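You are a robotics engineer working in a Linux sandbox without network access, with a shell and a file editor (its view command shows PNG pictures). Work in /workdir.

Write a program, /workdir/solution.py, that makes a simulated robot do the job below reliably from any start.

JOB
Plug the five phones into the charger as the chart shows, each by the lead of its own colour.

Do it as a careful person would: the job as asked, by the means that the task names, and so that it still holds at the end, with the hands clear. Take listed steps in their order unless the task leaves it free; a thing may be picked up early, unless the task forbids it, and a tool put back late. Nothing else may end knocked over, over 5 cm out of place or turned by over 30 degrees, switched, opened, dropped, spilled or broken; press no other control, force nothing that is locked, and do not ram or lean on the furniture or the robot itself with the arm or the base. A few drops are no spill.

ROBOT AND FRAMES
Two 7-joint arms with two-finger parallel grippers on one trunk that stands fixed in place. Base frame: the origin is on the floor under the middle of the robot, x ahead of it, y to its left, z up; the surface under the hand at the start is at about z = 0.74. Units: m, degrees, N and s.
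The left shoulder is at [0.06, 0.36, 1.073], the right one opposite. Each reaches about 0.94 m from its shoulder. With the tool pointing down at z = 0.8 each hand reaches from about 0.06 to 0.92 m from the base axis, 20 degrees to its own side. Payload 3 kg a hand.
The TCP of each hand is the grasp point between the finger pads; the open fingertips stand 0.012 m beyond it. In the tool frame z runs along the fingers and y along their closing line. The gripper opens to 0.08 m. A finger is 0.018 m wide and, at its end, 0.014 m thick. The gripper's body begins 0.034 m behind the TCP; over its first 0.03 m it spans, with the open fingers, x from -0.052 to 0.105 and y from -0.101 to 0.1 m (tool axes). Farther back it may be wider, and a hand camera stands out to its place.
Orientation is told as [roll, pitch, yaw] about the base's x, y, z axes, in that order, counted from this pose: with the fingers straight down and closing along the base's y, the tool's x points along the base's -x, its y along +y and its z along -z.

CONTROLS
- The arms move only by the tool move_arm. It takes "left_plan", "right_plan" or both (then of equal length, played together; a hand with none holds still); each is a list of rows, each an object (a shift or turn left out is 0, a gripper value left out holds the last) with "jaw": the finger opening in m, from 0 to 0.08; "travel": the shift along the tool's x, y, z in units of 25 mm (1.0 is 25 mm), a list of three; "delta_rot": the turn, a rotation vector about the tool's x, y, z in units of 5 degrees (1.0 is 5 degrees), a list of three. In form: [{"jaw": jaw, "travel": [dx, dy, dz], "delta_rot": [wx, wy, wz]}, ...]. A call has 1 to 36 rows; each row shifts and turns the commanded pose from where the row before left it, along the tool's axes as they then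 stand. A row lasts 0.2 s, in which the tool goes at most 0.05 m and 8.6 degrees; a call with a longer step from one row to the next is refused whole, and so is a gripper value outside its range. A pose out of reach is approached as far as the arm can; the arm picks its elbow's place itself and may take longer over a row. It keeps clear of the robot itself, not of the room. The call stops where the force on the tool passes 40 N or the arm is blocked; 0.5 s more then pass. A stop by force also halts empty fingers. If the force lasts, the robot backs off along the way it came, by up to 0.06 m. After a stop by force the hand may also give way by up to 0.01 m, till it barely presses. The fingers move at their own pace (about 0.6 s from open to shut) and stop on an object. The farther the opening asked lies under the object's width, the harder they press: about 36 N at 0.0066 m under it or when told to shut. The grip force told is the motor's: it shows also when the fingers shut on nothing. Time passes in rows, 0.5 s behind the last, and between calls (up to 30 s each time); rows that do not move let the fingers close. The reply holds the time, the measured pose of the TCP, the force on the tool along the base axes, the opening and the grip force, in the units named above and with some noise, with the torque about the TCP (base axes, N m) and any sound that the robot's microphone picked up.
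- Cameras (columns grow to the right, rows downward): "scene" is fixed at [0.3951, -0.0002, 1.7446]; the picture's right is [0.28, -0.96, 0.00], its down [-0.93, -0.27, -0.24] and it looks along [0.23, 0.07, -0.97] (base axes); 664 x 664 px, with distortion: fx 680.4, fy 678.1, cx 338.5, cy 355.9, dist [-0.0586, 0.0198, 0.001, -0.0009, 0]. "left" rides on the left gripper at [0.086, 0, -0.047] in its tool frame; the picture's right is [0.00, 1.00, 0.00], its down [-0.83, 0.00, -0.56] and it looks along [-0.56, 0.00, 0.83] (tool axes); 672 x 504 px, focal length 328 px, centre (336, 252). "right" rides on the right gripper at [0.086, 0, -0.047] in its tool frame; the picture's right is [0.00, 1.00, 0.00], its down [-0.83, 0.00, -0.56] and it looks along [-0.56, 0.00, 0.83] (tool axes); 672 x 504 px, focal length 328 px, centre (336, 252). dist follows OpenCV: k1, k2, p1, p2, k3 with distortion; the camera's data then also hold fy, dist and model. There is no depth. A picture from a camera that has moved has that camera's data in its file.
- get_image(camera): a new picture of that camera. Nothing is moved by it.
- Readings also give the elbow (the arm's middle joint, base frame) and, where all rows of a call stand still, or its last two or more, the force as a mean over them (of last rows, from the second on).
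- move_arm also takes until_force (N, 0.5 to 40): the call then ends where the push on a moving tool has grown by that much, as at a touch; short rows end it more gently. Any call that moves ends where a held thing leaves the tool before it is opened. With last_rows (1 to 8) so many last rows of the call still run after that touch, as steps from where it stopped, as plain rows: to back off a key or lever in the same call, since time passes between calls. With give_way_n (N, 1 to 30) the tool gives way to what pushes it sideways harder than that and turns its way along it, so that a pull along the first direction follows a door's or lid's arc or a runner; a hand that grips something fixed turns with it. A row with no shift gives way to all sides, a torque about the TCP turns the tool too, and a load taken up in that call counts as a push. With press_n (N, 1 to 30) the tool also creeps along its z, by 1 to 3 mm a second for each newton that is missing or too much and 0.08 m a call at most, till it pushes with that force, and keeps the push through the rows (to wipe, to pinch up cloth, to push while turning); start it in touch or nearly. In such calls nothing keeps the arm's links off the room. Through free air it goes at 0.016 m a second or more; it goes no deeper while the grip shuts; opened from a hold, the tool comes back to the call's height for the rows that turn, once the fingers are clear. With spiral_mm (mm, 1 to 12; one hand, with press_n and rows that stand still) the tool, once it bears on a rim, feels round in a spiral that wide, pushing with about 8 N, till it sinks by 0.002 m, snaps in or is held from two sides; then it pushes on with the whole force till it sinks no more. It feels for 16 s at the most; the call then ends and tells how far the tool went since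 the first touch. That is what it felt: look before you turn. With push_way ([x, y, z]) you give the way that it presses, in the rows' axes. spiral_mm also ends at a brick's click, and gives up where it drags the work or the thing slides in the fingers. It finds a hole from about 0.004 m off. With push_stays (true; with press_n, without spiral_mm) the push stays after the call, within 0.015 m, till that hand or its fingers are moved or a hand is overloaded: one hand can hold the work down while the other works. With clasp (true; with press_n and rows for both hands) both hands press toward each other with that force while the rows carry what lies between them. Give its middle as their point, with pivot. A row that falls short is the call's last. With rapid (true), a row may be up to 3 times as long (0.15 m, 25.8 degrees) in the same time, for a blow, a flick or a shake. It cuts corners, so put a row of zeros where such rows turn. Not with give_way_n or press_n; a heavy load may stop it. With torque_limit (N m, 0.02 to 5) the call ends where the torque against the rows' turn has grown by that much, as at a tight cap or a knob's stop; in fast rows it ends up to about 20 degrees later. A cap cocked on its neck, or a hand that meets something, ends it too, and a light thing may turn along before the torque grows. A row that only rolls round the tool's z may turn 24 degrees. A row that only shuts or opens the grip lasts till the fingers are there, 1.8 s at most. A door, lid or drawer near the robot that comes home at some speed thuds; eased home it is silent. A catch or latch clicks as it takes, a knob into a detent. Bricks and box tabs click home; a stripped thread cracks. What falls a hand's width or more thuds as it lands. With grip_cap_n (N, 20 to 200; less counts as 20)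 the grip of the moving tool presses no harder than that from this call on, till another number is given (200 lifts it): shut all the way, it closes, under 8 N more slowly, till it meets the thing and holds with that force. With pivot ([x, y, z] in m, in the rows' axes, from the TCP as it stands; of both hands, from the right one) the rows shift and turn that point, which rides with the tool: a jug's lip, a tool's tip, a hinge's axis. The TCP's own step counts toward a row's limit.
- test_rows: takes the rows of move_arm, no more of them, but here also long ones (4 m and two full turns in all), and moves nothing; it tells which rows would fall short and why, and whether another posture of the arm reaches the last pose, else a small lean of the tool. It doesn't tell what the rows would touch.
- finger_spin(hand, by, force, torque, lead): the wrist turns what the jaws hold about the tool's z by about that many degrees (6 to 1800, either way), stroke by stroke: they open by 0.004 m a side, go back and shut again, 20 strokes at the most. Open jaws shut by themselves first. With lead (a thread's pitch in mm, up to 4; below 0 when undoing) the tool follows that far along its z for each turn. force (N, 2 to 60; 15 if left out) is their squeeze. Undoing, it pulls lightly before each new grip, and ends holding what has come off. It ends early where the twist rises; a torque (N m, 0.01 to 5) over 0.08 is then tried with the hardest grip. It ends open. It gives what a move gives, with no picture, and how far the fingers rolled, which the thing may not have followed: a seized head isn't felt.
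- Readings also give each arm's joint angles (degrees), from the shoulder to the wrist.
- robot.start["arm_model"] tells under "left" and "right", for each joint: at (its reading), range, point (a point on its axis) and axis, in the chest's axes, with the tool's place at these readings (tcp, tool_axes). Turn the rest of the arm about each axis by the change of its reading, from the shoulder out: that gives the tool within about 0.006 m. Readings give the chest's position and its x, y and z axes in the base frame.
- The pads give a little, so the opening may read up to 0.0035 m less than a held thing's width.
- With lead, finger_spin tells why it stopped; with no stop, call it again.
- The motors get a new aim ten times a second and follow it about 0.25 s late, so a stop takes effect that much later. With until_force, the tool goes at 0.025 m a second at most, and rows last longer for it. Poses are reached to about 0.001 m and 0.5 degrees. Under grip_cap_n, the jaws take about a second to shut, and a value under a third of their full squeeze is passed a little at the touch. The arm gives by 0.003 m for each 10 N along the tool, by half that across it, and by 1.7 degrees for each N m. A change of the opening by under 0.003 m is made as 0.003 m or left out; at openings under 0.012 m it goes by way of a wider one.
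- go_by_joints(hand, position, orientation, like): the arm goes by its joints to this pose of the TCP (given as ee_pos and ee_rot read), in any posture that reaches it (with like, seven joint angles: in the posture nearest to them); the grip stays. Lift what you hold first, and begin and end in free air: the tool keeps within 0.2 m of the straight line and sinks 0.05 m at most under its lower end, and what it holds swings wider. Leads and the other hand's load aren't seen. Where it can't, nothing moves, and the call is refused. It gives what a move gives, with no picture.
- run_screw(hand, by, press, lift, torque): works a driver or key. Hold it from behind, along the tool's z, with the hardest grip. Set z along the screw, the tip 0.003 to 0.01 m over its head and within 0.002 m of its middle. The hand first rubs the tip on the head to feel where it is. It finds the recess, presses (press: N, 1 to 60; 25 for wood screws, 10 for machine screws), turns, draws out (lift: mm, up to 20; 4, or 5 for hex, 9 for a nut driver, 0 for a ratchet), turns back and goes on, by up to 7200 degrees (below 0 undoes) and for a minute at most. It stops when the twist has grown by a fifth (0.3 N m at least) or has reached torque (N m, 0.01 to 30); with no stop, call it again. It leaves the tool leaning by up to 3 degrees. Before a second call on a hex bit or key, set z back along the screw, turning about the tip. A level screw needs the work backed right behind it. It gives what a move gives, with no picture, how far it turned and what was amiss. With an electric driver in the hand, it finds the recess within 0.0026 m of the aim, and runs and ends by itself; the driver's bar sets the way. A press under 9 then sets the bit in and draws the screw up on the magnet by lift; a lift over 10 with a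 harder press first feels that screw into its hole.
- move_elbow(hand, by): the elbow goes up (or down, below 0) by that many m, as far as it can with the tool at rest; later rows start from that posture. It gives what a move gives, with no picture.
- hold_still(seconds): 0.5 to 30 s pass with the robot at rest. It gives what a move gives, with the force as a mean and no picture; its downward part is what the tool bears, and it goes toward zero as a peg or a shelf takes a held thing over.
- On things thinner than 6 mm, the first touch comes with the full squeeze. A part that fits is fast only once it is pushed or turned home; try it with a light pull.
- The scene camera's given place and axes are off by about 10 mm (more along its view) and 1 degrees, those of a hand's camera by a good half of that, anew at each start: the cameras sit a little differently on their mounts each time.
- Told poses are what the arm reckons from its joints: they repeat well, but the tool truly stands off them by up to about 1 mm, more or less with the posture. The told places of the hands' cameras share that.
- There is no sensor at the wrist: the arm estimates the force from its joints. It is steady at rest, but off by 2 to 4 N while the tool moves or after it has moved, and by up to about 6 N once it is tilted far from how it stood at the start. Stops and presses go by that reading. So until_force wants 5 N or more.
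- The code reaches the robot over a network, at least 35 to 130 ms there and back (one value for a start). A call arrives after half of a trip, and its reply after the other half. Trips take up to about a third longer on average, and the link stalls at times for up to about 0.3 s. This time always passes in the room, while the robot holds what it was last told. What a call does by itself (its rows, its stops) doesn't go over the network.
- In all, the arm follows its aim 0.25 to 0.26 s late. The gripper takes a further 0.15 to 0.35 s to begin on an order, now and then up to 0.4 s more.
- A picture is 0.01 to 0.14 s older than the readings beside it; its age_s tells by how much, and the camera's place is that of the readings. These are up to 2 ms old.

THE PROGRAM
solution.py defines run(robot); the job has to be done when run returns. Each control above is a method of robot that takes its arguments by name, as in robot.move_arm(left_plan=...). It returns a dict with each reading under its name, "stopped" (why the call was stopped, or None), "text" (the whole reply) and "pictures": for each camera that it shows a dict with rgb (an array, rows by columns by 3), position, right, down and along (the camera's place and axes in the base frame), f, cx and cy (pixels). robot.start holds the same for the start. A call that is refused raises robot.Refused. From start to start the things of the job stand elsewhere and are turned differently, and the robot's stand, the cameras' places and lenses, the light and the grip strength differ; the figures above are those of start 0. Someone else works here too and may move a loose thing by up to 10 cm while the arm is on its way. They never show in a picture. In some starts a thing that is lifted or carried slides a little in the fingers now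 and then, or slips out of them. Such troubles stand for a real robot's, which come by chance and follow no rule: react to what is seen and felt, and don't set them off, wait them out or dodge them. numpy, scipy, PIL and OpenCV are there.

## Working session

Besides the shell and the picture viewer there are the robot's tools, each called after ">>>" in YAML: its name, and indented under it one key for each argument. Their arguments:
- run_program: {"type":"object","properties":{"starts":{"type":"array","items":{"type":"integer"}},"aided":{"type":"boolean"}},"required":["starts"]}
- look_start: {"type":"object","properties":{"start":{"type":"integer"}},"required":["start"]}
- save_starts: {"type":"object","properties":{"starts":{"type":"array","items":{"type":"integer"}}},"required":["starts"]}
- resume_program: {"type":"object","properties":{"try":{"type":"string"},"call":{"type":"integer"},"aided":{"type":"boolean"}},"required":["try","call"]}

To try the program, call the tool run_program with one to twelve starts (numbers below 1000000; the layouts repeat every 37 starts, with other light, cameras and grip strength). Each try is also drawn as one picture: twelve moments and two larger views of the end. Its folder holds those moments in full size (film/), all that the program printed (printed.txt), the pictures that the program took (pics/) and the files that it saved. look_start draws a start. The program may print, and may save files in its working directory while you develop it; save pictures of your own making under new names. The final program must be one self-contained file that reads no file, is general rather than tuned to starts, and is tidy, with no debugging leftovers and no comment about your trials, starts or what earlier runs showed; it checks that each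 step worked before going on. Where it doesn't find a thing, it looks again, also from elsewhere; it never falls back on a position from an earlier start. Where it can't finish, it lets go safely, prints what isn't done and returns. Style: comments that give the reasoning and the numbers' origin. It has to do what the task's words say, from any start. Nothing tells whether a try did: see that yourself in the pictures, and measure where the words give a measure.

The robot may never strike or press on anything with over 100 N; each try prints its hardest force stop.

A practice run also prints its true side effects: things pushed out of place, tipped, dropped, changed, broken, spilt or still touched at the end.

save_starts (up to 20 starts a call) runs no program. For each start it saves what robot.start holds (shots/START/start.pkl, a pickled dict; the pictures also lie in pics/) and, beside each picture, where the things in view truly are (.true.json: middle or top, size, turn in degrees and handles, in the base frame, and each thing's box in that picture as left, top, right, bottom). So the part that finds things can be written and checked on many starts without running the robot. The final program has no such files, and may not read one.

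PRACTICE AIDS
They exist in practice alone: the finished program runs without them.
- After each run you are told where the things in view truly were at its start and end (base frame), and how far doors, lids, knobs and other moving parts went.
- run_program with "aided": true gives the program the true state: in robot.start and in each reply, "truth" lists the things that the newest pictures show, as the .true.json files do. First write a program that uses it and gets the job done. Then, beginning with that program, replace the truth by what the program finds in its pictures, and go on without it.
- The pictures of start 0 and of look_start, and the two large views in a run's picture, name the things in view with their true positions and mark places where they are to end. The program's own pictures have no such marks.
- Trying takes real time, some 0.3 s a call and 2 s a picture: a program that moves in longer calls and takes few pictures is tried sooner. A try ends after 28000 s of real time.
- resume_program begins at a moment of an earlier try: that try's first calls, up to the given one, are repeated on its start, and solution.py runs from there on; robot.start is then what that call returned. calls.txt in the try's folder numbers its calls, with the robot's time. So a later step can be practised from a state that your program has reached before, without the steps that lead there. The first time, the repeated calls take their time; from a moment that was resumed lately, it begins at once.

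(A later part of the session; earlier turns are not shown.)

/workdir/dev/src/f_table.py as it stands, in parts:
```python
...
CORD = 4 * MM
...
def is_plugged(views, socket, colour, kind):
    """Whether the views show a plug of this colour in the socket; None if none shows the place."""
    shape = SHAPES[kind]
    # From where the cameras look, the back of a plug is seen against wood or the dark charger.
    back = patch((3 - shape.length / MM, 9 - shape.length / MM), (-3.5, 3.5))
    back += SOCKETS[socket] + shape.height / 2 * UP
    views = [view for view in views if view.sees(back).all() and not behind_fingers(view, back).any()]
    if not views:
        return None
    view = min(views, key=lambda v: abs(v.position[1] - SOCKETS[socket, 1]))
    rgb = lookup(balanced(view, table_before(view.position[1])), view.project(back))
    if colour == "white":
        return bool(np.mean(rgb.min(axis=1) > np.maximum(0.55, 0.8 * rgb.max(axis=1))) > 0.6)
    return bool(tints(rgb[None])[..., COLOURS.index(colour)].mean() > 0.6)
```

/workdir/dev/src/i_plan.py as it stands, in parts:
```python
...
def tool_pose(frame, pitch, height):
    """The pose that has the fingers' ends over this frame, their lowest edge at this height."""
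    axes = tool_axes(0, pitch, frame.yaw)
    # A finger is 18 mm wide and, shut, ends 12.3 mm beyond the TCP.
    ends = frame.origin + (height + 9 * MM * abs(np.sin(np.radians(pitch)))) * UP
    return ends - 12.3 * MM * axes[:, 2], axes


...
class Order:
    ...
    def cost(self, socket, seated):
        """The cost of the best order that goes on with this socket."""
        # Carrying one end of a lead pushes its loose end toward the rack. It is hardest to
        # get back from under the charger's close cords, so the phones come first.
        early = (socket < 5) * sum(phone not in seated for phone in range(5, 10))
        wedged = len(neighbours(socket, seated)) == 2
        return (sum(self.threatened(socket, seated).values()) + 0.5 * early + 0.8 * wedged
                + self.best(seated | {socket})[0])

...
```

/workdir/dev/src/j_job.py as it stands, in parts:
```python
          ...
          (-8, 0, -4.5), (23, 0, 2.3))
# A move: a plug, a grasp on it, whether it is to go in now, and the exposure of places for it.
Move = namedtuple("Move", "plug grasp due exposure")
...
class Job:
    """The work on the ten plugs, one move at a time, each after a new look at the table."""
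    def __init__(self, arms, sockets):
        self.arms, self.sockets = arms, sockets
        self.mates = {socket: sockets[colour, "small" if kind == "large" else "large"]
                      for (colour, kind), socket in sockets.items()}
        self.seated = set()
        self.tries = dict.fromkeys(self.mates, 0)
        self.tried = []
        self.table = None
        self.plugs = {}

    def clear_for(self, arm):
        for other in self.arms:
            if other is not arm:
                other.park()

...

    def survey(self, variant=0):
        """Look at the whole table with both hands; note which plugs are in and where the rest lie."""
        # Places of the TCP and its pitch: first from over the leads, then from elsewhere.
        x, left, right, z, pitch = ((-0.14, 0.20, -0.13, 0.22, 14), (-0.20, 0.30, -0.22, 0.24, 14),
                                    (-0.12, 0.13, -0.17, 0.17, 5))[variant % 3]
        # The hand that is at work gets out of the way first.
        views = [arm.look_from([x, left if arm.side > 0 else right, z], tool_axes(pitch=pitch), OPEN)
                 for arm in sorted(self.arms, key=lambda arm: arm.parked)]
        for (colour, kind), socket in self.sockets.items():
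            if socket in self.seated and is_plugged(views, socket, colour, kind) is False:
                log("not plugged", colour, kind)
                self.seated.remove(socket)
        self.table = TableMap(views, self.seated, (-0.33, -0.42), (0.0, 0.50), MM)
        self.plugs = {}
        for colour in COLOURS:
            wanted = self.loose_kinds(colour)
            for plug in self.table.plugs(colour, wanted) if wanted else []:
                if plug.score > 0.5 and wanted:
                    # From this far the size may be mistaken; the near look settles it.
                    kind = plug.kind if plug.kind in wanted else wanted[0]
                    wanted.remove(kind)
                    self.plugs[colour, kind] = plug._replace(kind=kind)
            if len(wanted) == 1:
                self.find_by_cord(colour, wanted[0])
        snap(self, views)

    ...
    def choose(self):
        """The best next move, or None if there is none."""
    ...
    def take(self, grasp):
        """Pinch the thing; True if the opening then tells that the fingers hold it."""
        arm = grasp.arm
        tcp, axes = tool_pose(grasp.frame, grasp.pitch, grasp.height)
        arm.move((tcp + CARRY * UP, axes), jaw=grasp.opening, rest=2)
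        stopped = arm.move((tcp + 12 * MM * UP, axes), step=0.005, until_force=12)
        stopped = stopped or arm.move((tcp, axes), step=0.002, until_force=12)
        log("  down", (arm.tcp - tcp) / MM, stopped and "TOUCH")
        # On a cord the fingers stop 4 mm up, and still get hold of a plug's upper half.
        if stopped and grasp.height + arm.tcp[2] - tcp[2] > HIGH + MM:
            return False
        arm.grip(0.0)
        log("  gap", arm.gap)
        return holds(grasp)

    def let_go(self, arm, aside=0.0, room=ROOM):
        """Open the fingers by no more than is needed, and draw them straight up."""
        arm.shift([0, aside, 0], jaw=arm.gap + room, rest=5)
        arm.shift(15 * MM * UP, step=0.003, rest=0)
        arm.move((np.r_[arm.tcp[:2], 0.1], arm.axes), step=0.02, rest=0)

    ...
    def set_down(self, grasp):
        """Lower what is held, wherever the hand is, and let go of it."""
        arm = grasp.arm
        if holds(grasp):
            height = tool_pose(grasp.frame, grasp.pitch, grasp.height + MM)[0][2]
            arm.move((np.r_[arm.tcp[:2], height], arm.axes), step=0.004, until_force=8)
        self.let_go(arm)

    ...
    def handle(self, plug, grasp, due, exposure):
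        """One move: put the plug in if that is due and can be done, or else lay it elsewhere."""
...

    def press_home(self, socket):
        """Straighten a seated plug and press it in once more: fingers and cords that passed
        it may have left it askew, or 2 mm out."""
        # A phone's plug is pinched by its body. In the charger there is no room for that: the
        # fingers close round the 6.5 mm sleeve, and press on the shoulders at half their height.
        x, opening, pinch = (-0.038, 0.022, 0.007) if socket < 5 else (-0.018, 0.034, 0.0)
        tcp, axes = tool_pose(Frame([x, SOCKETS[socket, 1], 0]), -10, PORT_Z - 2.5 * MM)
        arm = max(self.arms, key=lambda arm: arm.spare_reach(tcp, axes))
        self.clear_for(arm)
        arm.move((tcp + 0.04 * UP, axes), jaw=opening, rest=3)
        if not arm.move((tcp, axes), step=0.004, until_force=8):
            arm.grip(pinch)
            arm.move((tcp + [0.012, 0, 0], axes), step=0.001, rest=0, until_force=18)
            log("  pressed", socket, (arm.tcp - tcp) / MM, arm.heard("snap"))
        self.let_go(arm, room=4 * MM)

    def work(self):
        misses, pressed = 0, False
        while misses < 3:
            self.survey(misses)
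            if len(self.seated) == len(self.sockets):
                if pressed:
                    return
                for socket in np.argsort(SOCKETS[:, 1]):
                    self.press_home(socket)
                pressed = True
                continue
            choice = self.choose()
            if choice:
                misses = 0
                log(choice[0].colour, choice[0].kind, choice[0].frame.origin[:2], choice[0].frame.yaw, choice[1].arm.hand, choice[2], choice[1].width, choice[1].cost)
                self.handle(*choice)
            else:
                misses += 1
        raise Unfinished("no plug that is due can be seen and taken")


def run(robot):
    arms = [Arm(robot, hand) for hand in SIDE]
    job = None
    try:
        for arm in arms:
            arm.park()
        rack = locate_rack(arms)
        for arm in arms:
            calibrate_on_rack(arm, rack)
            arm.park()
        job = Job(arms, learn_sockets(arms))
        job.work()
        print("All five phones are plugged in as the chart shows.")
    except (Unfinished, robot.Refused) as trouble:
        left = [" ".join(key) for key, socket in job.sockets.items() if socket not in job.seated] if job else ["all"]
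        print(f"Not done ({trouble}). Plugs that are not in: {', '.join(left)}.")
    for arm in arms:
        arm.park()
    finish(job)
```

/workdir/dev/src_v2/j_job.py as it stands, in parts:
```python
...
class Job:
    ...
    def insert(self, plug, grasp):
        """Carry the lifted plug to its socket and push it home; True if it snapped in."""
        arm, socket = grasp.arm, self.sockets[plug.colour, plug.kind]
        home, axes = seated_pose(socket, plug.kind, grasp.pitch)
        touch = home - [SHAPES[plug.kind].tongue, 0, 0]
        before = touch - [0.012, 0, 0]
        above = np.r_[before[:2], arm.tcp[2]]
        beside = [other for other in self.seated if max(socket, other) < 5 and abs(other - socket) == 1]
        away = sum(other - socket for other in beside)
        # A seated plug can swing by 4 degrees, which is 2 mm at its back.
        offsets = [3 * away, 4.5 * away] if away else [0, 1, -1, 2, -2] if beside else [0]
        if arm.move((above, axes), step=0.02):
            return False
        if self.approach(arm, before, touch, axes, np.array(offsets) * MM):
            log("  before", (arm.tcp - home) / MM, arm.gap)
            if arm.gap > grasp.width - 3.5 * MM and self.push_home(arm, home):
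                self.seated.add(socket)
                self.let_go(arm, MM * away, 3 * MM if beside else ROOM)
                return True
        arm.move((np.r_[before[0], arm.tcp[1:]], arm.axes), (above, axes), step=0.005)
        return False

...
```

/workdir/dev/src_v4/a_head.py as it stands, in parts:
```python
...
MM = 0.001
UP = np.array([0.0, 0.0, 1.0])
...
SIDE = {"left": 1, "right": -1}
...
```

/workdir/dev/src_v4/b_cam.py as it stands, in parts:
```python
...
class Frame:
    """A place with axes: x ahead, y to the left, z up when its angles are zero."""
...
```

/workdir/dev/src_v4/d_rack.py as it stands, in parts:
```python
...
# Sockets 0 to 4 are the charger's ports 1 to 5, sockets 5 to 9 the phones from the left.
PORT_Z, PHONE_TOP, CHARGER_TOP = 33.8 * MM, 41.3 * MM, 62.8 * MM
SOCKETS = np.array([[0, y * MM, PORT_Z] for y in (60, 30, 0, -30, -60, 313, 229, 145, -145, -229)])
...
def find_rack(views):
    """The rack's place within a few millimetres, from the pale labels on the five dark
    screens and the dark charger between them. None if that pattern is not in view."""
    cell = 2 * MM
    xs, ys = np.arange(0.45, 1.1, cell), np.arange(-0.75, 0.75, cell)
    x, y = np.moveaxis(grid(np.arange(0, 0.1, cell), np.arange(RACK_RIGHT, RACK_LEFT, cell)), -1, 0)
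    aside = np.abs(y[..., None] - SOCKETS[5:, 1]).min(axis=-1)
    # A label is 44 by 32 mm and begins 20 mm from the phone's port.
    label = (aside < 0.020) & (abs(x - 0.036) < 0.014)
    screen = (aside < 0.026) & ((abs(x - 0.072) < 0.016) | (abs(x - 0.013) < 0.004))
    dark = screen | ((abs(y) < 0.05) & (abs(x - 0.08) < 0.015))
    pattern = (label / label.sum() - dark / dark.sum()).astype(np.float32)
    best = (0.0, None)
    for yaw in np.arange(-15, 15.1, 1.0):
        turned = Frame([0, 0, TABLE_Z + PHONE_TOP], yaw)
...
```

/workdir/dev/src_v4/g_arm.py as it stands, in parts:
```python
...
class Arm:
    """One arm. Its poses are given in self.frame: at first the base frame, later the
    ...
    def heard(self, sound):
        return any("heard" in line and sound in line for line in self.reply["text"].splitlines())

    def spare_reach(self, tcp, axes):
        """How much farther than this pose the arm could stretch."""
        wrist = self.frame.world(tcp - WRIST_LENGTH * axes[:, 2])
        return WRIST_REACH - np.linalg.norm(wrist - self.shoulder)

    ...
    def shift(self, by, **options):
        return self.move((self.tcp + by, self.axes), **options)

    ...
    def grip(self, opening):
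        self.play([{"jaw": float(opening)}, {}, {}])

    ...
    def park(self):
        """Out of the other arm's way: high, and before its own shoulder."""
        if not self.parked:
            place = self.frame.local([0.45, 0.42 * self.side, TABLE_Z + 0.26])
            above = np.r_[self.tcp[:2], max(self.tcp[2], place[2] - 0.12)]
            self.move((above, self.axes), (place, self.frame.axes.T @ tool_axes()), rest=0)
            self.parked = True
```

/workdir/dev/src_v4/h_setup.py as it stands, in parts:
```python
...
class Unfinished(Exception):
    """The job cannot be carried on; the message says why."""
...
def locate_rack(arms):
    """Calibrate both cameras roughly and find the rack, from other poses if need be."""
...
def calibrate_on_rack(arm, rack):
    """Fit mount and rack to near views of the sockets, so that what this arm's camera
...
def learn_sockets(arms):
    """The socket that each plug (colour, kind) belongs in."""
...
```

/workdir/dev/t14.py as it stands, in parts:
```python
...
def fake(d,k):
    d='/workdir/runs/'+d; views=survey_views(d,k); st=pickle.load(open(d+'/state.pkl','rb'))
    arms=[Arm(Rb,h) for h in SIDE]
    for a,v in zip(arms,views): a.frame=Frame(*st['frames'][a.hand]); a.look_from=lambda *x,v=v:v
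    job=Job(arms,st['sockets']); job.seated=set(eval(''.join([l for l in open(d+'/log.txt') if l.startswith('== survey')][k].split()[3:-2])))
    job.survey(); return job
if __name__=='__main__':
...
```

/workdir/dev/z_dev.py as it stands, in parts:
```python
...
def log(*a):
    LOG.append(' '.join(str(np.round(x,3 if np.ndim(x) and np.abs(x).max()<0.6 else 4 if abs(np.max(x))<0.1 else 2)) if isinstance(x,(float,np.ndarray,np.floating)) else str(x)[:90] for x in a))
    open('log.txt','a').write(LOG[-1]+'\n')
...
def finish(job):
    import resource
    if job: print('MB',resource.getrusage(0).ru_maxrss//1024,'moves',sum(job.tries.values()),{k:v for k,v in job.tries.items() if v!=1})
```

View /workdir/v/a.png

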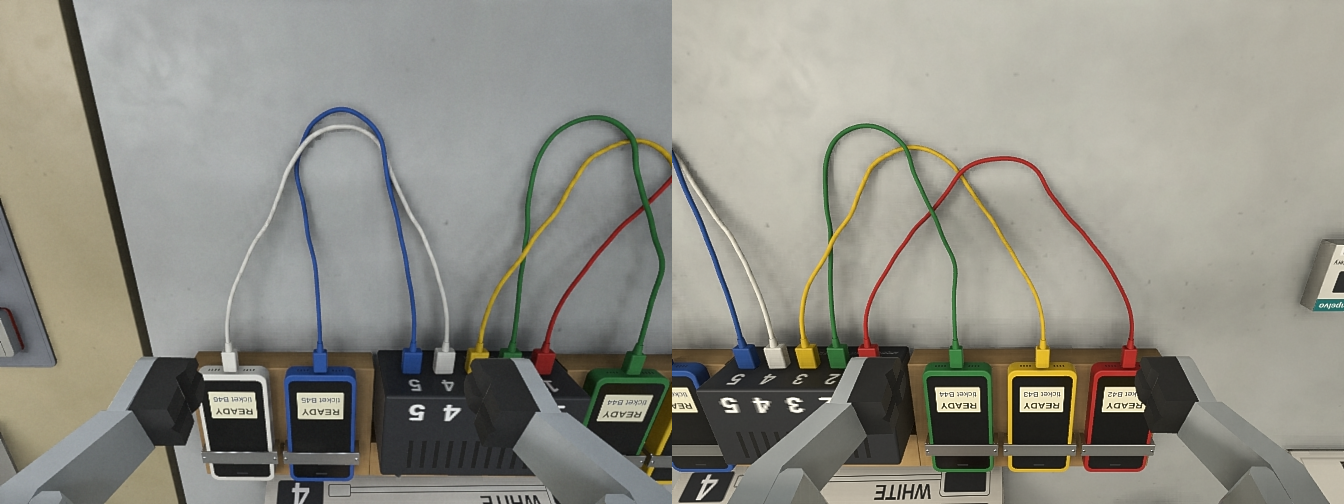

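```bash
cd /workdir; python3 - <<'E'
p='dev/src/j_job.py'; s=open(p).read()
a=s.index('    def press_home'); b=s.index('def run(robot)')
s=s[:a]+'''    def press_home(self, socket):
        """Straighten a seated plug and press it in once more, since fingers and cords that
        passed it may have left it askew or 2 mm out. False if the fingers feel no plug."""
        # A phone's plug is pinched by its body. In the charger there is no room for that: the
        # fingers close round the 6.5 mm sleeve, and press on the shoulders at half their height.
        x, opening, pinch = (-0.038, 0.022, 0.007) if socket < PORTS else (-0.018, 0.034, 0.0)
        tcp, axes = tool_pose(Frame([x, SOCKETS[socket, 1], 0]), -10, PORT_Z - 2.5 * MM)
        arm = max(self.arms, key=lambda arm: arm.spare_reach(tcp, axes))
        self.clear_for(arm)
        arm.move((tcp + 0.04 * UP, axes), jaw=opening, rest=3)
        if not arm.move((tcp, axes), step=0.004, until_force=8):
            arm.grip(pinch)
            if arm.gap > CORD:
                arm.move((tcp + [0.012, 0, 0], axes), step=0.001, rest=0, until_force=18)
                log("  pressed", socket, (arm.tcp - tcp) / MM, arm.heard("snap"))
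        # The shoulders of a plug that is home stop the fingers after 6 mm.
        felt = arm.gap > CORD and arm.tcp[0] - tcp[0] < 9.5 * MM
        self.let_go(arm, room=4 * MM)
        return felt

    def work(self):
        """Go on until all plugs are in, have been pressed home, and are seen to be in."""
        misses, pressed = 0, False
        while misses < len(SURVEYS):
            self.survey(*SURVEYS[misses])
            if len(self.seated) < len(SOCKETS):
                move = self.choose()
                misses, pressed = 0 if move else misses + 1, False
                if move:
                    log(move[0].colour, move[0].kind, move[0].frame.origin[:2], move[0].frame.yaw, move[1].arm.hand, move[2], move[1].width, move[1].cost)
                    self.handle(*move)
            elif pressed:
                return
            else:
                across = sorted(self.seated, key=lambda socket: SOCKETS[socket, 1])
                self.seated, pressed = set(filter(self.press_home, across)), True
        raise Unfinished("no loose plug can be seen and taken")


'''+s[b:]
a=s.index('    def survey('); b=s.index("        # The hand that is at work gets")
s=s[:a]+'''    def survey(self, x, left, right, z, pitch):
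        """Look at the whole table with both hands; note which plugs are in and where the rest lie."""
'''+s[b:]
s=s.replace('''# A move: a plug,''','''# Where the hands look at the table from (x, y of the left and right one, z, pitch): first
# from over the leads, and if that shows nothing to do, from elsewhere.
SURVEYS = ((-0.14, 0.20, -0.13, 0.22, 14), (-0.20, 0.30, -0.22, 0.24, 14), (-0.12, 0.13, -0.17, 0.17, 5))
# A move: a plug,''')
a=s.index('def run(robot)')
s=s[:a]+'''def run(robot):
    arms = [Arm(robot, hand) for hand in SIDE]
    job = None
    try:
        for arm in arms:
            arm.park()
        rack = locate_rack(arms)
        for arm in arms:
            calibrate_on_rack(arm, rack)
            arm.park()
        job = Job(arms, learn_sockets(arms))
        job.work()
        print("All five phones are plugged in as the chart shows.")
    except (Unfinished, robot.Refused) as trouble:
        print(f"Not done: {trouble}. Plugs that are not in: {job.left_over() if job else 'all'}.")
        if job and job.held:
            job.set_down(job.held)
    for arm in arms:
        arm.park()
    finish(job)
'''
s=s.replace('''        self.table = None
''','''        self.held = None
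        self.table = None
''')
s=s.replace('''        arm.grip(0.0)
        log("  gap", arm.gap)
''','''        self.held = grasp
        arm.grip(0.0)
        log("  gap", arm.gap)
''')
s=s.replace('''        arm.shift([0, aside, 0], jaw=arm.gap + room, rest=5)
''','''        arm.shift([0, aside, 0], jaw=arm.gap + room, rest=5)
        self.held = None
''')
s=s.replace('''    def clear_for(self, arm):
''','''    def left_over(self):
        return ", ".join(" ".join(key) for key, socket in self.sockets.items() if socket not in self.seated)

    def clear_for(self, arm):
''')
open(p,'w').write(s)
p='dev/src/d_rack.py'; s=open(p).read()
s=s.replace("PORT_Z, PHONE_TOP,","PORTS = 5\nPORT_Z, PHONE_TOP,").replace("socket < 5","socket < PORTS").replace("SOCKETS[5:,","SOCKETS[PORTS:,")
open(p,'w').write(s)
for f in ('h_setup','i_plan'):
    p='dev/src/%s.py'%f; s=open(p).read()
    s=s.replace("socket < 5","socket < PORTS").replace("other) < 5","other) < PORTS").replace("range(5, 10)","range(PORTS, len(SOCKETS))")
    open(p,'w').write(s)
p='dev/src/f_table.py'; s=open(p).read()
s=s.replace("rgb.max(axis=1))) > 0.6)","rgb.max(axis=1))) > 0.5)").replace("COLOURS.index(colour)].mean() > 0.6)","COLOURS.index(colour)].mean() > 0.5)")
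open(p,'w').write(s)
for f in ('dev/t14.py','dev/xh.py'):
    s=open(f).read().replace("job.survey()","job.survey(*SURVEYS[0])"); open(f,'w').write(s)
E
cp -r dev/src dev/src_v5; dev/mk.sh dev/z_dev.py; (cd dev; python3 t14.py 032_start69:10)
```

```text
1498 solution.py
032_start69:10 green small [-0.1717  0.0471] True left [-0.1746  0.0466] 10 -10 0.0044 0.013000000000000001 0.13 (array([-0.1129,  0.1491]), np.float64(17.933919105274185)) 1.1 0.6 0.3
```

>>> run_program:
  starts: [37,38,39,40,41,42,43,44,45,46]
  aided: true

```text
start 37: the program ran to its end; ended at 717 s after 394 calls; force stops 0; side effects: none; picture: runs/033_start37/film.png
truly, at the start (base frame, m): red charging lead middle [0.638, 0.331, 0.742]; red small plug middle [0.77, 0.3, 0.744], turned -117.0 degrees; red large plug middle [0.741, 0.242, 0.744], turned -117.0 degrees; yellow charging lead middle [0.477, 0.034, 0.741]; yellow small plug middle [0.601, 0.089, 0.744], turned -80.0 degrees; yellow large plug middle [0.613, 0.026, 0.744], turned -80.0 degrees; green charging lead middle [0.567, 0.058, 0.744]; green small plug middle [0.698, 0.086, 0.744], turned -94.0 degrees; green large plug middle [0.694, 0.022, 0.744], turned -94.0 degrees; blue charging lead middle [0.625, -0.126, 0.742]; blue small plug middle [0.76, -0.138, 0.744], turned -81.0 degrees; blue large plug middle [0.751, -0.074, 0.744], turned -81.0 degrees; white charging lead middle [0.591, -0.25, 0.742]; white small plug middle [0.722, -0.284, 0.744], turned -91.0 degrees; white large plug middle [0.724, -0.22, 0.744], turned -91.0 degrees; phone body middle [0.577, -0.518, 0.748], turned -90.0 degrees
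truly, at the end (base frame, m): red charging lead middle [0.66, 0.18, 0.759]; red small plug middle [0.776, 0.307, 0.774], turned -90.0 degrees; red large plug middle [0.776, 0.054, 0.775], turned -90.0 degrees; yellow charging lead middle [0.657, 0.107, 0.757]; yellow small plug middle [0.776, 0.223, 0.774], turned -90.0 degrees; yellow large plug middle [0.776, -0.006, 0.774], turned -90.0 degrees; green charging lead middle [0.65, 0.089, 0.756]; green small plug middle [0.776, 0.139, 0.774], turned -90.0 degrees; green large plug middle [0.776, 0.024, 0.775], turned -91.0 degrees; blue charging lead middle [0.647, -0.112, 0.755]; blue large plug middle [0.776, -0.066, 0.774], turned -90.0 degrees; white charging lead middle [0.653, -0.136, 0.758]; white small plug middle [0.776, -0.235, 0.774], turned -90.0 degrees; white large plug middle [0.776, -0.035, 0.774], turned -90.0 degrees; phone body middle [0.577, -0.518, 0.748], turned -90.0 degrees; phone screen middle [0.669, -0.518, 0.751], turned -90.0 degrees
All five phones are plugged in as the chart shows.
MB 312 moves 13 {0: 2, 1: 2, 3: 2}

start 38: the program ran to its end; ended at 749 s after 415 calls; force stops 0; side effects: none; picture: runs/033_start38/film.png
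truly, at the start (base frame, m): red charging lead middle [0.586, 0.338, 0.742]; red small plug middle [0.713, 0.289, 0.744], turned -125.0 degrees; red large plug middle [0.676, 0.236, 0.744], turned -125.0 degrees; yellow charging lead middle [0.531, 0.147, 0.742]; yellow small plug middle [0.665, 0.17, 0.744], turned -94.0 degrees; yellow large plug middle [0.66, 0.106, 0.744], turned -94.0 degrees; green charging lead middle [0.57, -0.015, 0.742]; green small plug middle [0.688, 0.051, 0.744], turned -74.0 degrees; green large plug middle [0.706, -0.01, 0.744], turned -74.0 degrees; blue charging lead middle [0.529, -0.111, 0.743]; blue small plug middle [0.661, -0.138, 0.744], turned -90.0 degrees; blue large plug middle [0.661, -0.074, 0.744], turned -86.0 degrees; white charging lead middle [0.475, -0.166, 0.743]; white small plug middle [0.589, -0.252, 0.744], turned -116.0 degrees; white large plug middle [0.596, -0.197, 0.745], turned -120.0 degrees; boxed battery middle [0.649, 0.51, 0.748], turned -90.0 degrees
truly, at the end (base frame, m): red charging lead middle [0.611, 0.181, 0.758]; red small plug middle [0.726, 0.307, 0.774], turned -90.0 degrees; red large plug middle [0.726, 0.054, 0.774], turned -90.0 degrees; yellow charging lead middle [0.607, 0.109, 0.758]; yellow small plug middle [0.726, 0.223, 0.774], turned -90.0 degrees; yellow large plug middle [0.727, -0.006, 0.774], turned -90.0 degrees; green charging lead middle [0.598, 0.085, 0.755]; green small plug middle [0.726, 0.139, 0.774], turned -90.0 degrees; green large plug middle [0.726, 0.024, 0.774], turned -90.0 degrees; blue charging lead middle [0.596, -0.107, 0.756]; blue small plug middle [0.726, -0.15, 0.774], turned -90.0 degrees; blue large plug middle [0.727, -0.066, 0.774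], turned -90.0 degrees; white charging lead middle [0.603, -0.137, 0.757]; white small plug middle [0.726, -0.235, 0.774], turned -90.0 degrees; white large plug middle [0.727, -0.036, 0.774], turned -90.0 degrees; phone body middle [0.527, -0.518, 0.748], turned -90.0 degrees
All five phones are plugged in as the chart shows.
MB 312 moves 14 {0: 2, 2: 3, 4: 2}

start 39: the program ran to its end; ended at 739 s after 396 calls; force stops 0; side effects: none; picture: runs/033_start39/film.png
truly, at the start (base frame, m): red charging lead middle [0.544, 0.215, 0.742]; red small plug middle [0.679, 0.215, 0.744], turned -103.0 degrees; red large plug middle [0.665, 0.153, 0.744], turned -103.0 degrees; yellow charging lead middle [0.494, 0.013, 0.742]; yellow small plug middle [0.629, 0.004, 0.744], turned -107.0 degrees; yellow large plug middle [0.61, -0.057, 0.744], turned -107.0 degrees; green charging lead middle [0.578, 0.038, 0.742]; green small plug middle [0.704, -0.017, 0.744], turned -127.0 degrees; green large plug middle [0.661, -0.065, 0.744], turned -119.0 degrees; blue charging lead middle [0.614, -0.116, 0.742]; blue small plug middle [0.717, -0.201, 0.744], turned -119.0 degrees; blue large plug middle [0.748, -0.145, 0.744], turned -119.0 degrees; white charging lead middle [0.59, -0.338, 0.742]; white small plug middle [0.719, -0.38, 0.744], turned -94.0 degrees; white large plug middle [0.725, -0.316, 0.744], turned -94.0 degrees; boxed battery middle [0.699, 0.41, 0.748], turned -90.0 degrees
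truly, at the end (base frame, m): red charging lead middle [0.66, 0.081, 0.758]; red small plug middle [0.776, 0.207, 0.774], turned -90.0 degrees; red large plug middle [0.777, -0.045, 0.774], turned -90.0 degrees; yellow charging lead middle [0.657, 0.006, 0.757]; yellow small plug middle [0.776, 0.123, 0.774], turned -90.0 degrees; yellow large plug middle [0.777, -0.106, 0.774], turned -90.0 degrees; green charging lead middle [0.649, -0.006, 0.753]; green small plug middle [0.776, 0.039, 0.774], turned -90.0 degrees; green large plug middle [0.776, -0.075, 0.774], turned -90.0 degrees; blue charging lead middle [0.647, -0.218, 0.755]; blue small plug middle [0.776, -0.251, 0.774], turned -90.0 degrees; blue large plug middle [0.777, -0.166, 0.774], turned -90.0 degrees; white charging lead middle [0.653, -0.235, 0.758]; white small plug middle [0.776, -0.335, 0.774], turned -90.0 degrees; white large plug middle [0.777, -0.136, 0.774], turned -90.0 degrees; brown box right front ear middle [0.563, 0.532, 0.741], turned to -0.0 degrees (shut 90.0, open 0.0)
truly, parts that move: brown box right front ear turns from 90 (shut) to 0 (open) degrees: -0 at the start, -0 to -0 on the way, -0 at the end
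All five phones are plugged in as the chart shows.
MB 312 moves 13 {1: 2, 3: 3}

start 40: the program ran to its end; ended at 703 s after 393 calls; force stops 0; side effects: none; picture: runs/033_start40/film.png
truly, at the start (base frame, m): red charging lead middle [0.483, 0.321, 0.742]; red small plug middle [0.617, 0.301, 0.744], turned -112.0 degrees; red large plug middle [0.594, 0.242, 0.744], turned -112.0 degrees; yellow charging lead middle [0.456, 0.147, 0.742]; yellow small plug middle [0.582, 0.199, 0.744], turned -81.0 degrees; yellow large plug middle [0.592, 0.136, 0.744], turned -81.0 degrees; green charging lead middle [0.523, 0.052, 0.742]; green small plug middle [0.658, 0.049, 0.744], turned -105.0 degrees; green large plug middle [0.642, -0.013, 0.744], turned -105.0 degrees; blue charging lead middle [0.454, -0.114, 0.742]; blue small plug middle [0.588, -0.101, 0.744], turned -71.0 degrees; blue large plug middle [0.567, -0.041, 0.744], turned -71.0 degrees; white charging lead middle [0.533, -0.203, 0.742]; white small plug middle [0.656, -0.262, 0.744], turned -102.0 degrees; white large plug middle [0.669, -0.199, 0.744], turned -102.0 degrees; boxed battery middle [0.599, 0.51, 0.748], turned -90.0 degrees
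truly, at the end (base frame, m): red charging lead middle [0.56, 0.181, 0.759]; red small plug middle [0.676, 0.307, 0.774], turned -90.0 degrees; red large plug middle [0.676, 0.054, 0.775], turned -91.0 degrees; yellow charging lead middle [0.557, 0.11, 0.757]; yellow small plug middle [0.676, 0.223, 0.774], turned -90.0 degrees; yellow large plug middle [0.676, -0.006, 0.774], turned -90.0 degrees; green charging lead middle [0.548, 0.083, 0.755]; green small plug middle [0.676, 0.139, 0.774], turned -90.0 degrees; green large plug middle [0.677, 0.024, 0.774], turned -90.0 degrees; blue charging lead middle [0.547, -0.114, 0.755]; blue small plug middle [0.676, -0.151, 0.774], turned -90.0 degrees; blue large plug middle [0.677, -0.066, 0.774], turned -90.0 degrees; white charging lead middle [0.553, -0.136, 0.758]; white small plug middle [0.676, -0.235, 0.774], turned -90.0 degrees; white large plug middle [0.677, -0.036, 0.774], turned -90.0 degrees; phone body middle [0.477, -0.518, 0.748], turned -90.0 degrees
All five phones are plugged in as the chart shows.
MB 312 moves 13 {0: 2, 2: 2, 3: 2}

start 41: the program ran to its end; ended at 924 s after 491 calls; force stops 0; side effects: none; picture: runs/033_start41/film.png
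truly, at the start (base frame, m): red charging lead middle [0.531, 0.045, 0.743]; red small plug middle [0.625, 0.153, 0.744], turned -57.0 degrees; red large plug middle [0.654, 0.087, 0.745], turned -50.0 degrees; yellow charging lead middle [0.607, 0.107, 0.742]; yellow small plug middle [0.74, 0.084, 0.744], turned -114.0 degrees; yellow large plug middle [0.715, 0.026, 0.744], turned -113.0 degrees; green charging lead middle [0.636, -0.111, 0.743]; green small plug middle [0.74, -0.023, 0.744], turned -67.0 degrees; green large plug middle [0.765, -0.082, 0.744], turned -67.0 degrees; blue charging lead middle [0.553, -0.167, 0.743]; blue small plug middle [0.687, -0.181, 0.744], turned -86.0 degrees; blue large plug middle [0.681, -0.121, 0.744], turned -83.0 degrees; white charging lead middle [0.628, -0.233, 0.743]; white small plug middle [0.718, -0.337, 0.744], turned -126.0 degrees; white large plug middle [0.753, -0.284, 0.744], turned -125.0 degrees; phone body middle [0.577, -0.668, 0.748], turned -90.0 degrees
truly, at the end (base frame, m): red charging lead middle [0.703, 0.015, 0.765]; red small plug middle [0.776, 0.157, 0.774], turned -90.0 degrees; red large plug middle [0.776, -0.096, 0.774], turned -90.0 degrees; yellow charging lead middle [0.657, -0.043, 0.756]; yellow small plug middle [0.776, 0.073, 0.774], turned -90.0 degrees; yellow large plug middle [0.776, -0.156, 0.774], turned -90.0 degrees; green charging lead middle [0.652, -0.084, 0.753]; green small plug middle [0.776, -0.011, 0.774], turned -90.0 degrees; green large plug middle [0.776, -0.126, 0.774], turned -90.0 degrees; blue charging lead middle [0.648, -0.262, 0.756]; blue small plug middle [0.776, -0.301, 0.774], turned -90.0 degrees; blue large plug middle [0.777, -0.216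, 0.774], turned -90.0 degrees; white charging lead middle [0.667, -0.251, 0.757]; white small plug middle [0.776, -0.385, 0.774], turned -90.0 degrees; white large plug middle [0.777, -0.185, 0.774], turned -90.0 degrees; boxed battery middle [0.699, 0.36, 0.748], turned -90.0 degrees
truly, parts that move: brown box right front ear turns from 90 (shut) to 0 (open) degrees: -0 at the start, -0 to -0 on the way, -0 at the end
All five phones are plugged in as the chart shows.
MB 312 moves 19 {0: 3, 1: 3, 3: 2, 4: 3, 8: 3}

start 42: the program ran to its end; ended at 850 s after 449 calls; force stops 0; side effects: none; picture: runs/033_start42/film.png
truly, at the start (base frame, m): red charging lead middle [0.486, 0.06, 0.741]; red small plug middle [0.608, 0.118, 0.744], turned -78.0 degrees; red large plug middle [0.622, 0.055, 0.744], turned -78.0 degrees; yellow charging lead middle [0.625, 0.019, 0.743]; yellow small plug middle [0.739, 0.087, 0.744], turned -71.0 degrees; yellow large plug middle [0.76, 0.027, 0.744], turned -71.0 degrees; green charging lead middle [0.604, -0.106, 0.743]; green small plug middle [0.715, -0.028, 0.744], turned -68.0 degrees; green large plug middle [0.737, -0.088, 0.744], turned -68.0 degrees; blue charging lead middle [0.615, -0.186, 0.743]; blue small plug middle [0.751, -0.204, 0.744], turned -85.0 degrees; blue large plug middle [0.741, -0.143, 0.744], turned -81.0 degrees; white charging lead middle [0.496, -0.224, 0.742]; white small plug middle [0.629, -0.249, 0.744], turned -87.0 degrees; white large plug middle [0.628, -0.185, 0.745], turned -86.0 degrees; boxed battery middle [0.699, 0.41, 0.748], turned -90.0 degrees
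truly, at the end (base frame, m): red charging lead middle [0.661, 0.081, 0.757]; red small plug middle [0.776, 0.207, 0.774], turned -90.0 degrees; red large plug middle [0.776, -0.045, 0.774], turned -90.0 degrees; yellow charging lead middle [0.656, 0.011, 0.755]; yellow small plug middle [0.776, 0.123, 0.774], turned -90.0 degrees; yellow large plug middle [0.776, -0.106, 0.774], turned -90.0 degrees; green charging lead middle [0.663, -0.064, 0.756]; green small plug middle [0.776, 0.039, 0.774], turned -90.0 degrees; green large plug middle [0.777, -0.076, 0.774], turned -90.0 degrees; blue charging lead middle [0.649, -0.19, 0.755]; blue small plug middle [0.776, -0.251, 0.774], turned -90.0 degrees; blue large plug middle [0.777, -0.166, 0.774], turned -90.0 degrees; white charging lead middle [0.653, -0.237, 0.757]; white small plug middle [0.776, -0.335, 0.774], turned -90.0 degrees; white large plug middle [0.776, -0.136, 0.774], turned -90.0 degrees; brown box right front ear middle [0.563, 0.532, 0.741], turned to -0.0 degrees (shut 90.0, open 0.0)
truly, parts that move: brown box right lid wing turns from 90 (shut) to 0 (open) degrees: 0 at the start, 0 to 0 on the way, 0 at the end; brown box right front ear turns from 90 (shut) to 0 (open) degrees: -0 at the start, -0 to -0 on the way, -0 at the end
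All five phones are plugged in as the chart shows.
MB 312 moves 16 {0: 2, 2: 3, 3: 2, 4: 2, 7: 2}

start 43: the program ran to its end; ended at 652 s after 362 calls; force stops 0; side effects: none; picture: runs/033_start43/film.png
truly, at the start (base frame, m): red charging lead middle [0.542, 0.398, 0.742]; red small plug middle [0.673, 0.363, 0.744], turned -118.0 degrees; red large plug middle [0.643, 0.307, 0.744], turned -118.0 degrees; yellow charging lead middle [0.624, 0.25, 0.742]; yellow small plug middle [0.752, 0.294, 0.744], turned -84.0 degrees; yellow large plug middle [0.759, 0.231, 0.744], turned -84.0 degrees; green charging lead middle [0.566, 0.159, 0.742]; green small plug middle [0.697, 0.125, 0.744], turned -118.0 degrees; green large plug middle [0.667, 0.068, 0.744], turned -118.0 degrees; blue charging lead middle [0.581, -0.017, 0.742]; blue small plug middle [0.689, -0.099, 0.744], turned -114.0 degrees; blue large plug middle [0.715, -0.041, 0.744], turned -114.0 degrees; white charging lead middle [0.572, -0.201, 0.742]; white small plug middle [0.707, -0.219, 0.744], turned -84.0 degrees; white large plug middle [0.7, -0.155, 0.744], turned -84.0 degrees; boxed battery middle [0.699, 0.56, 0.748], turned -90.0 degrees
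truly, at the end (base frame, m): red charging lead middle [0.66, 0.23, 0.757]; red small plug middle [0.776, 0.357, 0.774], turned -90.0 degrees; red large plug middle [0.776, 0.105, 0.774], turned -90.0 degrees; yellow charging lead middle [0.657, 0.162, 0.755]; yellow small plug middle [0.776, 0.273, 0.774], turned -90.0 degrees; yellow large plug middle [0.776, 0.044, 0.774], turned -90.0 degrees; green charging lead middle [0.647, 0.132, 0.756]; green small plug middle [0.776, 0.189, 0.774], turned -90.0 degrees; green large plug middle [0.777, 0.074, 0.774], turned -90.0 degrees; blue charging lead middle [0.647, -0.062, 0.754]; blue small plug middle [0.776, -0.101, 0.774], turned -90.0 degrees; blue large plug middle [0.776, -0.016, 0.773], turned -90.0 degrees; white charging lead middle [0.653, -0.086, 0.758]; white small plug middle [0.776, -0.185, 0.774], turned -90.0 degrees; white large plug middle [0.777, 0.014, 0.774], turned -90.0 degrees; phone body middle [0.577, -0.468, 0.748], turned -90.0 degrees
All five phones are plugged in as the chart shows.
MB 312 moves 11 {2: 2}

start 44: the program ran to its end; ended at 1344 s after 738 calls; force stops 0; side effects: none; picture: runs/033_start44/film.png
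truly, at the start (base frame, m): red charging lead middle [0.549, 0.193, 0.742]; red small plug middle [0.683, 0.174, 0.744], turned -112.0 degrees; red large plug middle [0.66, 0.115, 0.744], turned -112.0 degrees; yellow charging lead middle [0.484, 0.044, 0.742]; yellow small plug middle [0.62, 0.041, 0.744], turned -105.0 degrees; yellow large plug middle [0.604, -0.021, 0.744], turned -105.0 degrees; green charging lead middle [0.533, -0.203, 0.743]; green small plug middle [0.63, -0.102, 0.744], turned -58.0 degrees; green large plug middle [0.656, -0.159, 0.744], turned -58.0 degrees; blue charging lead middle [0.545, -0.28, 0.743]; blue small plug middle [0.678, -0.27, 0.744], turned -77.0 degrees; blue large plug middle [0.662, -0.208, 0.744], turned -70.0 degrees; white charging lead middle [0.542, -0.409, 0.742]; white small plug middle [0.673, -0.373, 0.744], turned -61.0 degrees; white large plug middle [0.642, -0.317, 0.744], turned -61.0 degrees; phone body middle [0.527, -0.668, 0.748], turned -90.0 degrees
truly, at the end (base frame, m): red charging lead middle [0.611, 0.031, 0.757]; red small plug middle [0.726, 0.157, 0.774], turned -90.0 degrees; red large plug middle [0.727, -0.095, 0.774], turned -90.0 degrees; yellow charging lead middle [0.607, -0.041, 0.756]; yellow small plug middle [0.726, 0.073, 0.774], turned -90.0 degrees; yellow large plug middle [0.726, -0.155, 0.774], turned -90.0 degrees; green charging lead middle [0.562, -0.043, 0.749]; green small plug middle [0.726, -0.011, 0.774], turned -90.0 degrees; green large plug middle [0.627, -0.137, 0.744], turned -83.0 degrees; blue charging lead middle [0.556, -0.247, 0.749]; blue small plug middle [0.726, -0.301, 0.774], turned -90.0 degrees; blue large plug middle [0.616, -0.159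, 0.745], turned -118.0 degrees; white charging lead middle [0.603, -0.283, 0.757]; white small plug middle [0.726, -0.385, 0.774], turned -90.0 degrees; white large plug middle [0.726, -0.186, 0.774], turned -88.0 degrees; boxed battery middle [0.649, 0.36, 0.748], turned -90.0 degrees
truly, parts that move: brown box right side turns from 90 (shut) to 0 (open) degrees: 0 at the start, 0 to 0 on the way, 0 at the end
Not done: no loose plug can be seen and taken. Plugs that are not in: green large, blue large.
MB 312 moves 38 {1: 14, 2: 2, 3: 2, 4: 14}

start 45: the program ran to its end; ended at 771 s after 411 calls; force stops 0; side effects: none; picture: runs/033_start45/film.png
truly, at the start (base frame, m): red charging lead middle [0.526, 0.362, 0.742]; red small plug middle [0.658, 0.389, 0.744], turned -92.0 degrees; red large plug middle [0.656, 0.325, 0.744], turned -92.0 degrees; yellow charging lead middle [0.518, 0.197, 0.742]; yellow small plug middle [0.645, 0.244, 0.744], turned -84.0 degrees; yellow large plug middle [0.652, 0.18, 0.744], turned -84.0 degrees; green charging lead middle [0.626, 0.062, 0.743]; green small plug middle [0.73, 0.149, 0.744], turned -64.0 degrees; green large plug middle [0.758, 0.091, 0.744], turned -64.0 degrees; blue charging lead middle [0.63, -0.027, 0.743]; blue small plug middle [0.755, -0.08, 0.744], turned -100.0 degrees; blue large plug middle [0.765, -0.017, 0.744], turned -98.0 degrees; white charging lead middle [0.512, -0.09, 0.743]; white small plug middle [0.647, -0.104, 0.744], turned -83.0 degrees; white large plug middle [0.638, -0.04, 0.745], turned -82.0 degrees; boxed battery middle [0.699, 0.56, 0.748], turned -90.0 degrees
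truly, at the end (base frame, m): red charging lead middle [0.661, 0.231, 0.757]; red small plug middle [0.776, 0.357, 0.774], turned -90.0 degrees; red large plug middle [0.776, 0.104, 0.774], turned -90.0 degrees; yellow charging lead middle [0.657, 0.16, 0.757]; yellow small plug middle [0.776, 0.273, 0.774], turned -90.0 degrees; yellow large plug middle [0.776, 0.044, 0.775], turned -91.0 degrees; green charging lead middle [0.663, 0.086, 0.756]; green small plug middle [0.776, 0.189, 0.774], turned -90.0 degrees; green large plug middle [0.776, 0.074, 0.774], turned -90.0 degrees; blue charging lead middle [0.651, -0.043, 0.755]; blue small plug middle [0.776, -0.101, 0.774], turned -90.0 degrees; blue large plug middle [0.776, -0.016, 0.774], turned -90.0 degrees; white charging lead middle [0.653, -0.085, 0.756]; white small plug middle [0.776, -0.185, 0.774], turned -90.0 degrees; white large plug middle [0.776, 0.014, 0.774], turned -90.0 degrees; phone body middle [0.577, -0.468, 0.748], turned -90.0 degrees
All five phones are plugged in as the chart shows.
MB 312 moves 13 {2: 2, 4: 3}

start 46: the program ran to its end; ended at 737 s after 404 calls; force stops 0; side effects: none; picture: runs/033_start46/film.png
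truly, at the start (base frame, m): red charging lead middle [0.547, 0.197, 0.742]; red small plug middle [0.647, 0.289, 0.744], turned -61.0 degrees; red large plug middle [0.678, 0.233, 0.744], turned -61.0 degrees; yellow charging lead middle [0.53, 0.007, 0.743]; yellow small plug middle [0.665, 0.048, 0.744], turned -84.0 degrees; yellow large plug middle [0.659, -0.02, 0.745], turned -86.0 degrees; green charging lead middle [0.619, 0.004, 0.743]; green small plug middle [0.756, -0.001, 0.744], turned -106.0 degrees; green large plug middle [0.735, -0.061, 0.744], turned -102.0 degrees; blue charging lead middle [0.524, -0.059, 0.744]; blue small plug middle [0.637, -0.135, 0.744], turned -109.0 degrees; blue large plug middle [0.659, -0.074, 0.744], turned -109.0 degrees; white charging lead middle [0.611, -0.297, 0.742]; white small plug middle [0.746, -0.277, 0.744], turned -68.0 degrees; white large plug middle [0.722, -0.218, 0.744], turned -68.0 degrees; boxed battery middle [0.699, 0.46, 0.748], turned -90.0 degrees
truly, at the end (base frame, m): red charging lead middle [0.661, 0.131, 0.757]; red small plug middle [0.776, 0.257, 0.774], turned -90.0 degrees; red large plug middle [0.776, 0.004, 0.774], turned -90.0 degrees; yellow charging lead middle [0.66, 0.061, 0.757]; yellow small plug middle [0.776, 0.173, 0.774], turned -90.0 degrees; yellow large plug middle [0.776, -0.056, 0.774], turned -90.0 degrees; green charging lead middle [0.65, 0.052, 0.755]; green small plug middle [0.776, 0.089, 0.774], turned -90.0 degrees; green large plug middle [0.777, -0.026, 0.774], turned -90.0 degrees; blue charging lead middle [0.647, -0.162, 0.755]; blue small plug middle [0.776, -0.201, 0.774], turned -90.0 degrees; blue large plug middle [0.777, -0.116, 0.774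], turned -90.0 degrees; white charging lead middle [0.653, -0.186, 0.758]; white small plug middle [0.776, -0.285, 0.774], turned -90.0 degrees; white large plug middle [0.777, -0.086, 0.774], turned -90.0 degrees; phone body middle [0.577, -0.568, 0.748], turned -90.0 degrees
truly, parts that move: brown box right front ear turns from 90 (shut) to 0 (open) degrees: -0 at the start, -0 to -0 on the way, -0 at the end
All five phones are plugged in as the chart shows.
MB 312 moves 14 {1: 3, 3: 2, 7: 2}
```

```bash
cd /workdir; python3 dev/lg.py -q runs/033_* | sed 's/ p-10//g; s/WAIT MOVE/W/g; s/9:[-0-9]* 8:.* 5:[-0-9]*/PRESS/'
```

```text
033_start37: bS | rS | #2 wL -64,-215,0 R W ->-103,-191,10 | wS | #4 rL -47,250,-22 L W ->-118,270,-25 | yS | gS | bL | wL | #9 gL -95,20,-40 L W ->-118,100,-12 | yL | gL | rL | #13 PRESS | #14
033_start38: rS | bS | wS | #3 rL -60,244,-30 L W ->-118,270,-25 | yS | #5 yL -77,112,-7 L W ->-188,178,22 | #6 yL -159,139,-37 L W ->-188,180,-25 | gS | #8 bL -73,-67,-7 R W ->-103,-60,-2 | gL | bL | wL | #12 yL -181,160,-53 L [spread 0.0214] D high OK9 | rL | #14 PRESS | #15
033_start39: rS | yS | gS | bS | #4 wL -63,-211,-4 R W ->-103,-190,4 | wS | bL | #7 wL -88,-184,0 R D high no11 ->-108,-114,24 | wL | #9 gL -124,42,-39 R W ->-118,100,-17 | yL | gL | rL | #13 PRESS | #14
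033_start40: rS | wS | bS | #3 rL -94,249,-19 L W ->-168,270,-25 | yS | #5 yL -96,141,6 L W ->-118,188,22 | gS | gL | yL | rL | bL | #11 wL -19,-193,-12 R cord MOVEcord@-45,-187 p-25 c0.5 gap1.8 ->-120,-183,-12 | #12 wL -84,-184,-9 R [spread 0.0207] D high OK9 | #13 PRESS | #14
033_start41: gS | wS | #2 rL -134,239,40 L W ->-103,389,25 | yS | rS | #5 wL -31,-126,-48 R WAIT cord MOVEcord@-74,-81 p-25 c0.7 gap1.6 ->-148,-91,-42 | #6 bS -164,-51,42 R W high ->-203,-240,-2 | wL | #8 bS -184,-178,-32 R cord nears0.72 MOVEcord@-241,-135 p0 c0.8 gap2.2 ->-285,-138,-45 | bS | #10 gL -23,71,24 R WAIT cord MOVEcord@-58,56 p-25 c0.6 gap2.0 ->-85,2,32 | #11 bL -108,36,28 R W ->-193,-41,12 | yL | #13 bL -182,-10,66 R W high c0.2 ->-163,-251,21 | #14 gL -123,-73,-44 R MOVE c0.2 ->-95,-92,-25 | gL | #16 rL -108,363,97 L MOVE ->-103,389,25 | bL | #18 rL -97,396,72 L D p-25 high c0.3 no3 (0,0,2)OK9 | #19 PRESS | #20
033_start42: rS | yS | wS | bS | #4 bL -44,-36,0 R W ->-93,-59,-10 | gL | #6 yL -27,131,17 L W t-10 c0.1 ->-113,109,9 | #7 gS -72,77,21 R W t-10 c0.2 ->-98,136,25 | #8 wL -142,-67,68 R W high ->-128,-200,22 | #9 yL -101,104,-15 L WAIT cord MOVEcord@-194,132 p0 c0.9 gap2.6 ->-266,152,-26 | #10 rL -176,150,-64 L WAIT cord MOVEcord@-187,173 p0 c0.5 gap2.3 ->-156,241,-65 | gS | bL | wL | #14 yL -170,96,-51 R [spread 0.0203] D high OK11 | #15 rL -143,216,-63 R D high no-1 (0,0,2)OK10 | #16 PRESS | #17
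033_start43: yS | rS | bS | wS | #4 yL -29,186,5 L W p-25 ->-163,1,-25 | gS | gL | bL | rL | wL | #10 yL -162,5,-60 L [spread 0.0196] D high OK11 | #11 PRESS | #12
033_start44: rS | yS | wS | #3 yL -134,136,-18 R W ->-168,180,-10 | gS | #5 wL -95,-163,27 R W ->-128,-190,23 | bS | #7 gL -60,-12,17 R W c0.2 ->-95,22,25 | wL | #9 bL -101,-5,-13 R cord MOVEcord@-207,-13 p0 c1.1 gap2.4 ->-238,-81,35 | yL | rL | #12 bL -136,-38,0 R cord MOVEcord@-217,-58 p0 c0.9 gap2.1 ->-276,-47,39 | #13 gL -156,-23,20 R cord MOVEcord@-246,-26 p0 c1.0 gap2.7 ->-228,47,-53 | #14 bL -157,-3,-41 R cord MOVEcord@-226,15 p0 c0.9 gap2.1 ->-229,-45,37 | #15 gL -147,-8,27 R cord MOVEcord@-231,-14 p0 c1.0 gap1.8 | #16 bL -156,-29,-12 R cord MOVEcord@-230,-39 p0 c0.9 gap2.7 ->-219,-98,50 | #17 gL -148,-40,43 R cord MOVEcord@-229,-52 p0 c1.0 gap2.1 ->-196,-1,-73 | #18 gL -108,-31,7 R cord MOVEcord@-195,-23 p0 c1.0 gap2.7 ->-177,50,-53 | #19 bL -106,10,-32 R cord MOVEcord@-184,19 p0 c0.9 gap2.1 ->-191,-55,34 | #20 bL -113,-23,3 R cord MOVEcord@-187,-45 p0 c0.8 gap2.7 ->-225,-70,42 | #21 gL -145,-29,29 R cord MOVEcord@-230,-30 p0 c1.0 gap2.1 ->-197,21,-72 | #22 gL -112,-17,0 R cord MOVEcord@-199,8 p0 c1.0 gap2.4 ->-193,82,-65 | #23 bL -123,31,-32 R cord MOVEcord@-194,46 p0 c0.9 gap2.7 ->-201,-28,34 | #24 bL -130,-2,-21 R cord MOVEcord@-216,0 p0 c0.9 gap2.1 ->-228,-74,30 | #25 gL -142,-21,32 R cord MOVEcord@-221,-38 p0 c1.1 gap2.1 ->-198,18,-62 | #26 gL -114,-10,0 R cord MOVEcord@-205,18 p0 c1.0 gap2.1 ->-198,92,-65 | #27 bL -128,32,-35 R cord MOVEcord@-202,47 p0 c0.9 gap2.1 ->-207,-28,36 | #28 bL -132,3,-18 R cord MOVEcord@-224,-3 p0 c1.0 gap2.4 ->-229,-78,36 | #29 gL -146,-13,41 R cord MOVEcord@-235,-5 p0 c1.1 gap2.1 ->-207,49,-67 | #30 bL -129,-22,-32 R cord MOVEcord@-216,-21 p0 c1.0 gap2.7 ->-212,-96,42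 | #31 gL -131,-29,42 R cord MOVEcord@-213,-44 p0 c1.0 gap2.4 ->-186,10,-66 | #32 gL -98,-18,4 R cord MOVEcord@-187,-4 p0 c0.9 gap2.7 ->-186,71,-61 | #33 bL -114,23,-30 R cord MOVEcord@-191,37 p0 c0.9 gap2.1 ->-205,-37,29 | #34 gL -120,10,11 R cord MOVEcord@-212,21 p0 c1.0 gap2.1 ->-213,96,-59 | #35 bL -136,37,-30 R cord MOVEcord@-212,51 p0 c0.9 gap2.1 ->-220,-24,34 | #36 bL -141,4,0 R cord MOVEcord@-224,-23 p0 c0.9 gap2.4 ->-223,-53,42 | #37 gL -146,8,37 R cord MOVEcord@-230,4 p0 c1.0 gap2.1 ->-197,54,-73 | #38 | #39 | #40
033_start45: yS | rS | wS | bS | gL | #5 yL -124,123,-32 L W ->-188,180,-25 | gS | #7 bL -21,-57,-27 L WAIT cord MOVEcord@-54,-39 p-25 c0.6 gap1.7 ->-125,-17,-27 | #8 yL -179,166,-53 L D high no-0 (0,0,2)no7 (8,0,1.3)no-0 (16,0,2.3)no2 (0,0,-2.5)no0 (0,1.5,0)OK9 | rL | #10 bL -93,-35,-47 L W ->-163,-19,-25 | #11 wL -130,-79,70 L D high no6 (0,0,2)no7 (8,0,1.3)OK10 | #12 bL -151,-24,-48 R D high no6 (0,0,2)no6 (8,0,1.3)OK11 | #13 PRESS | #14
033_start46: rS | wS | #2 wL -66,-164,20 R W ->-118,-190,18 | bS | yS | #5 gS -24,52,-60 L WAIT cord MOVEcord@-46,90 c0.6 gap2.5 ->-93,148,-60 | gS | #7 gL -65,1,-53 R WAIT cord MOVEcord@-81,22 p0 c0.7 gap1.8 ->-150,50,-34 | bL | wL | #10 gL -129,34,-40 L W ->-163,-19,-25 | yL | gL | rL | #14 PRESS | #15
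```

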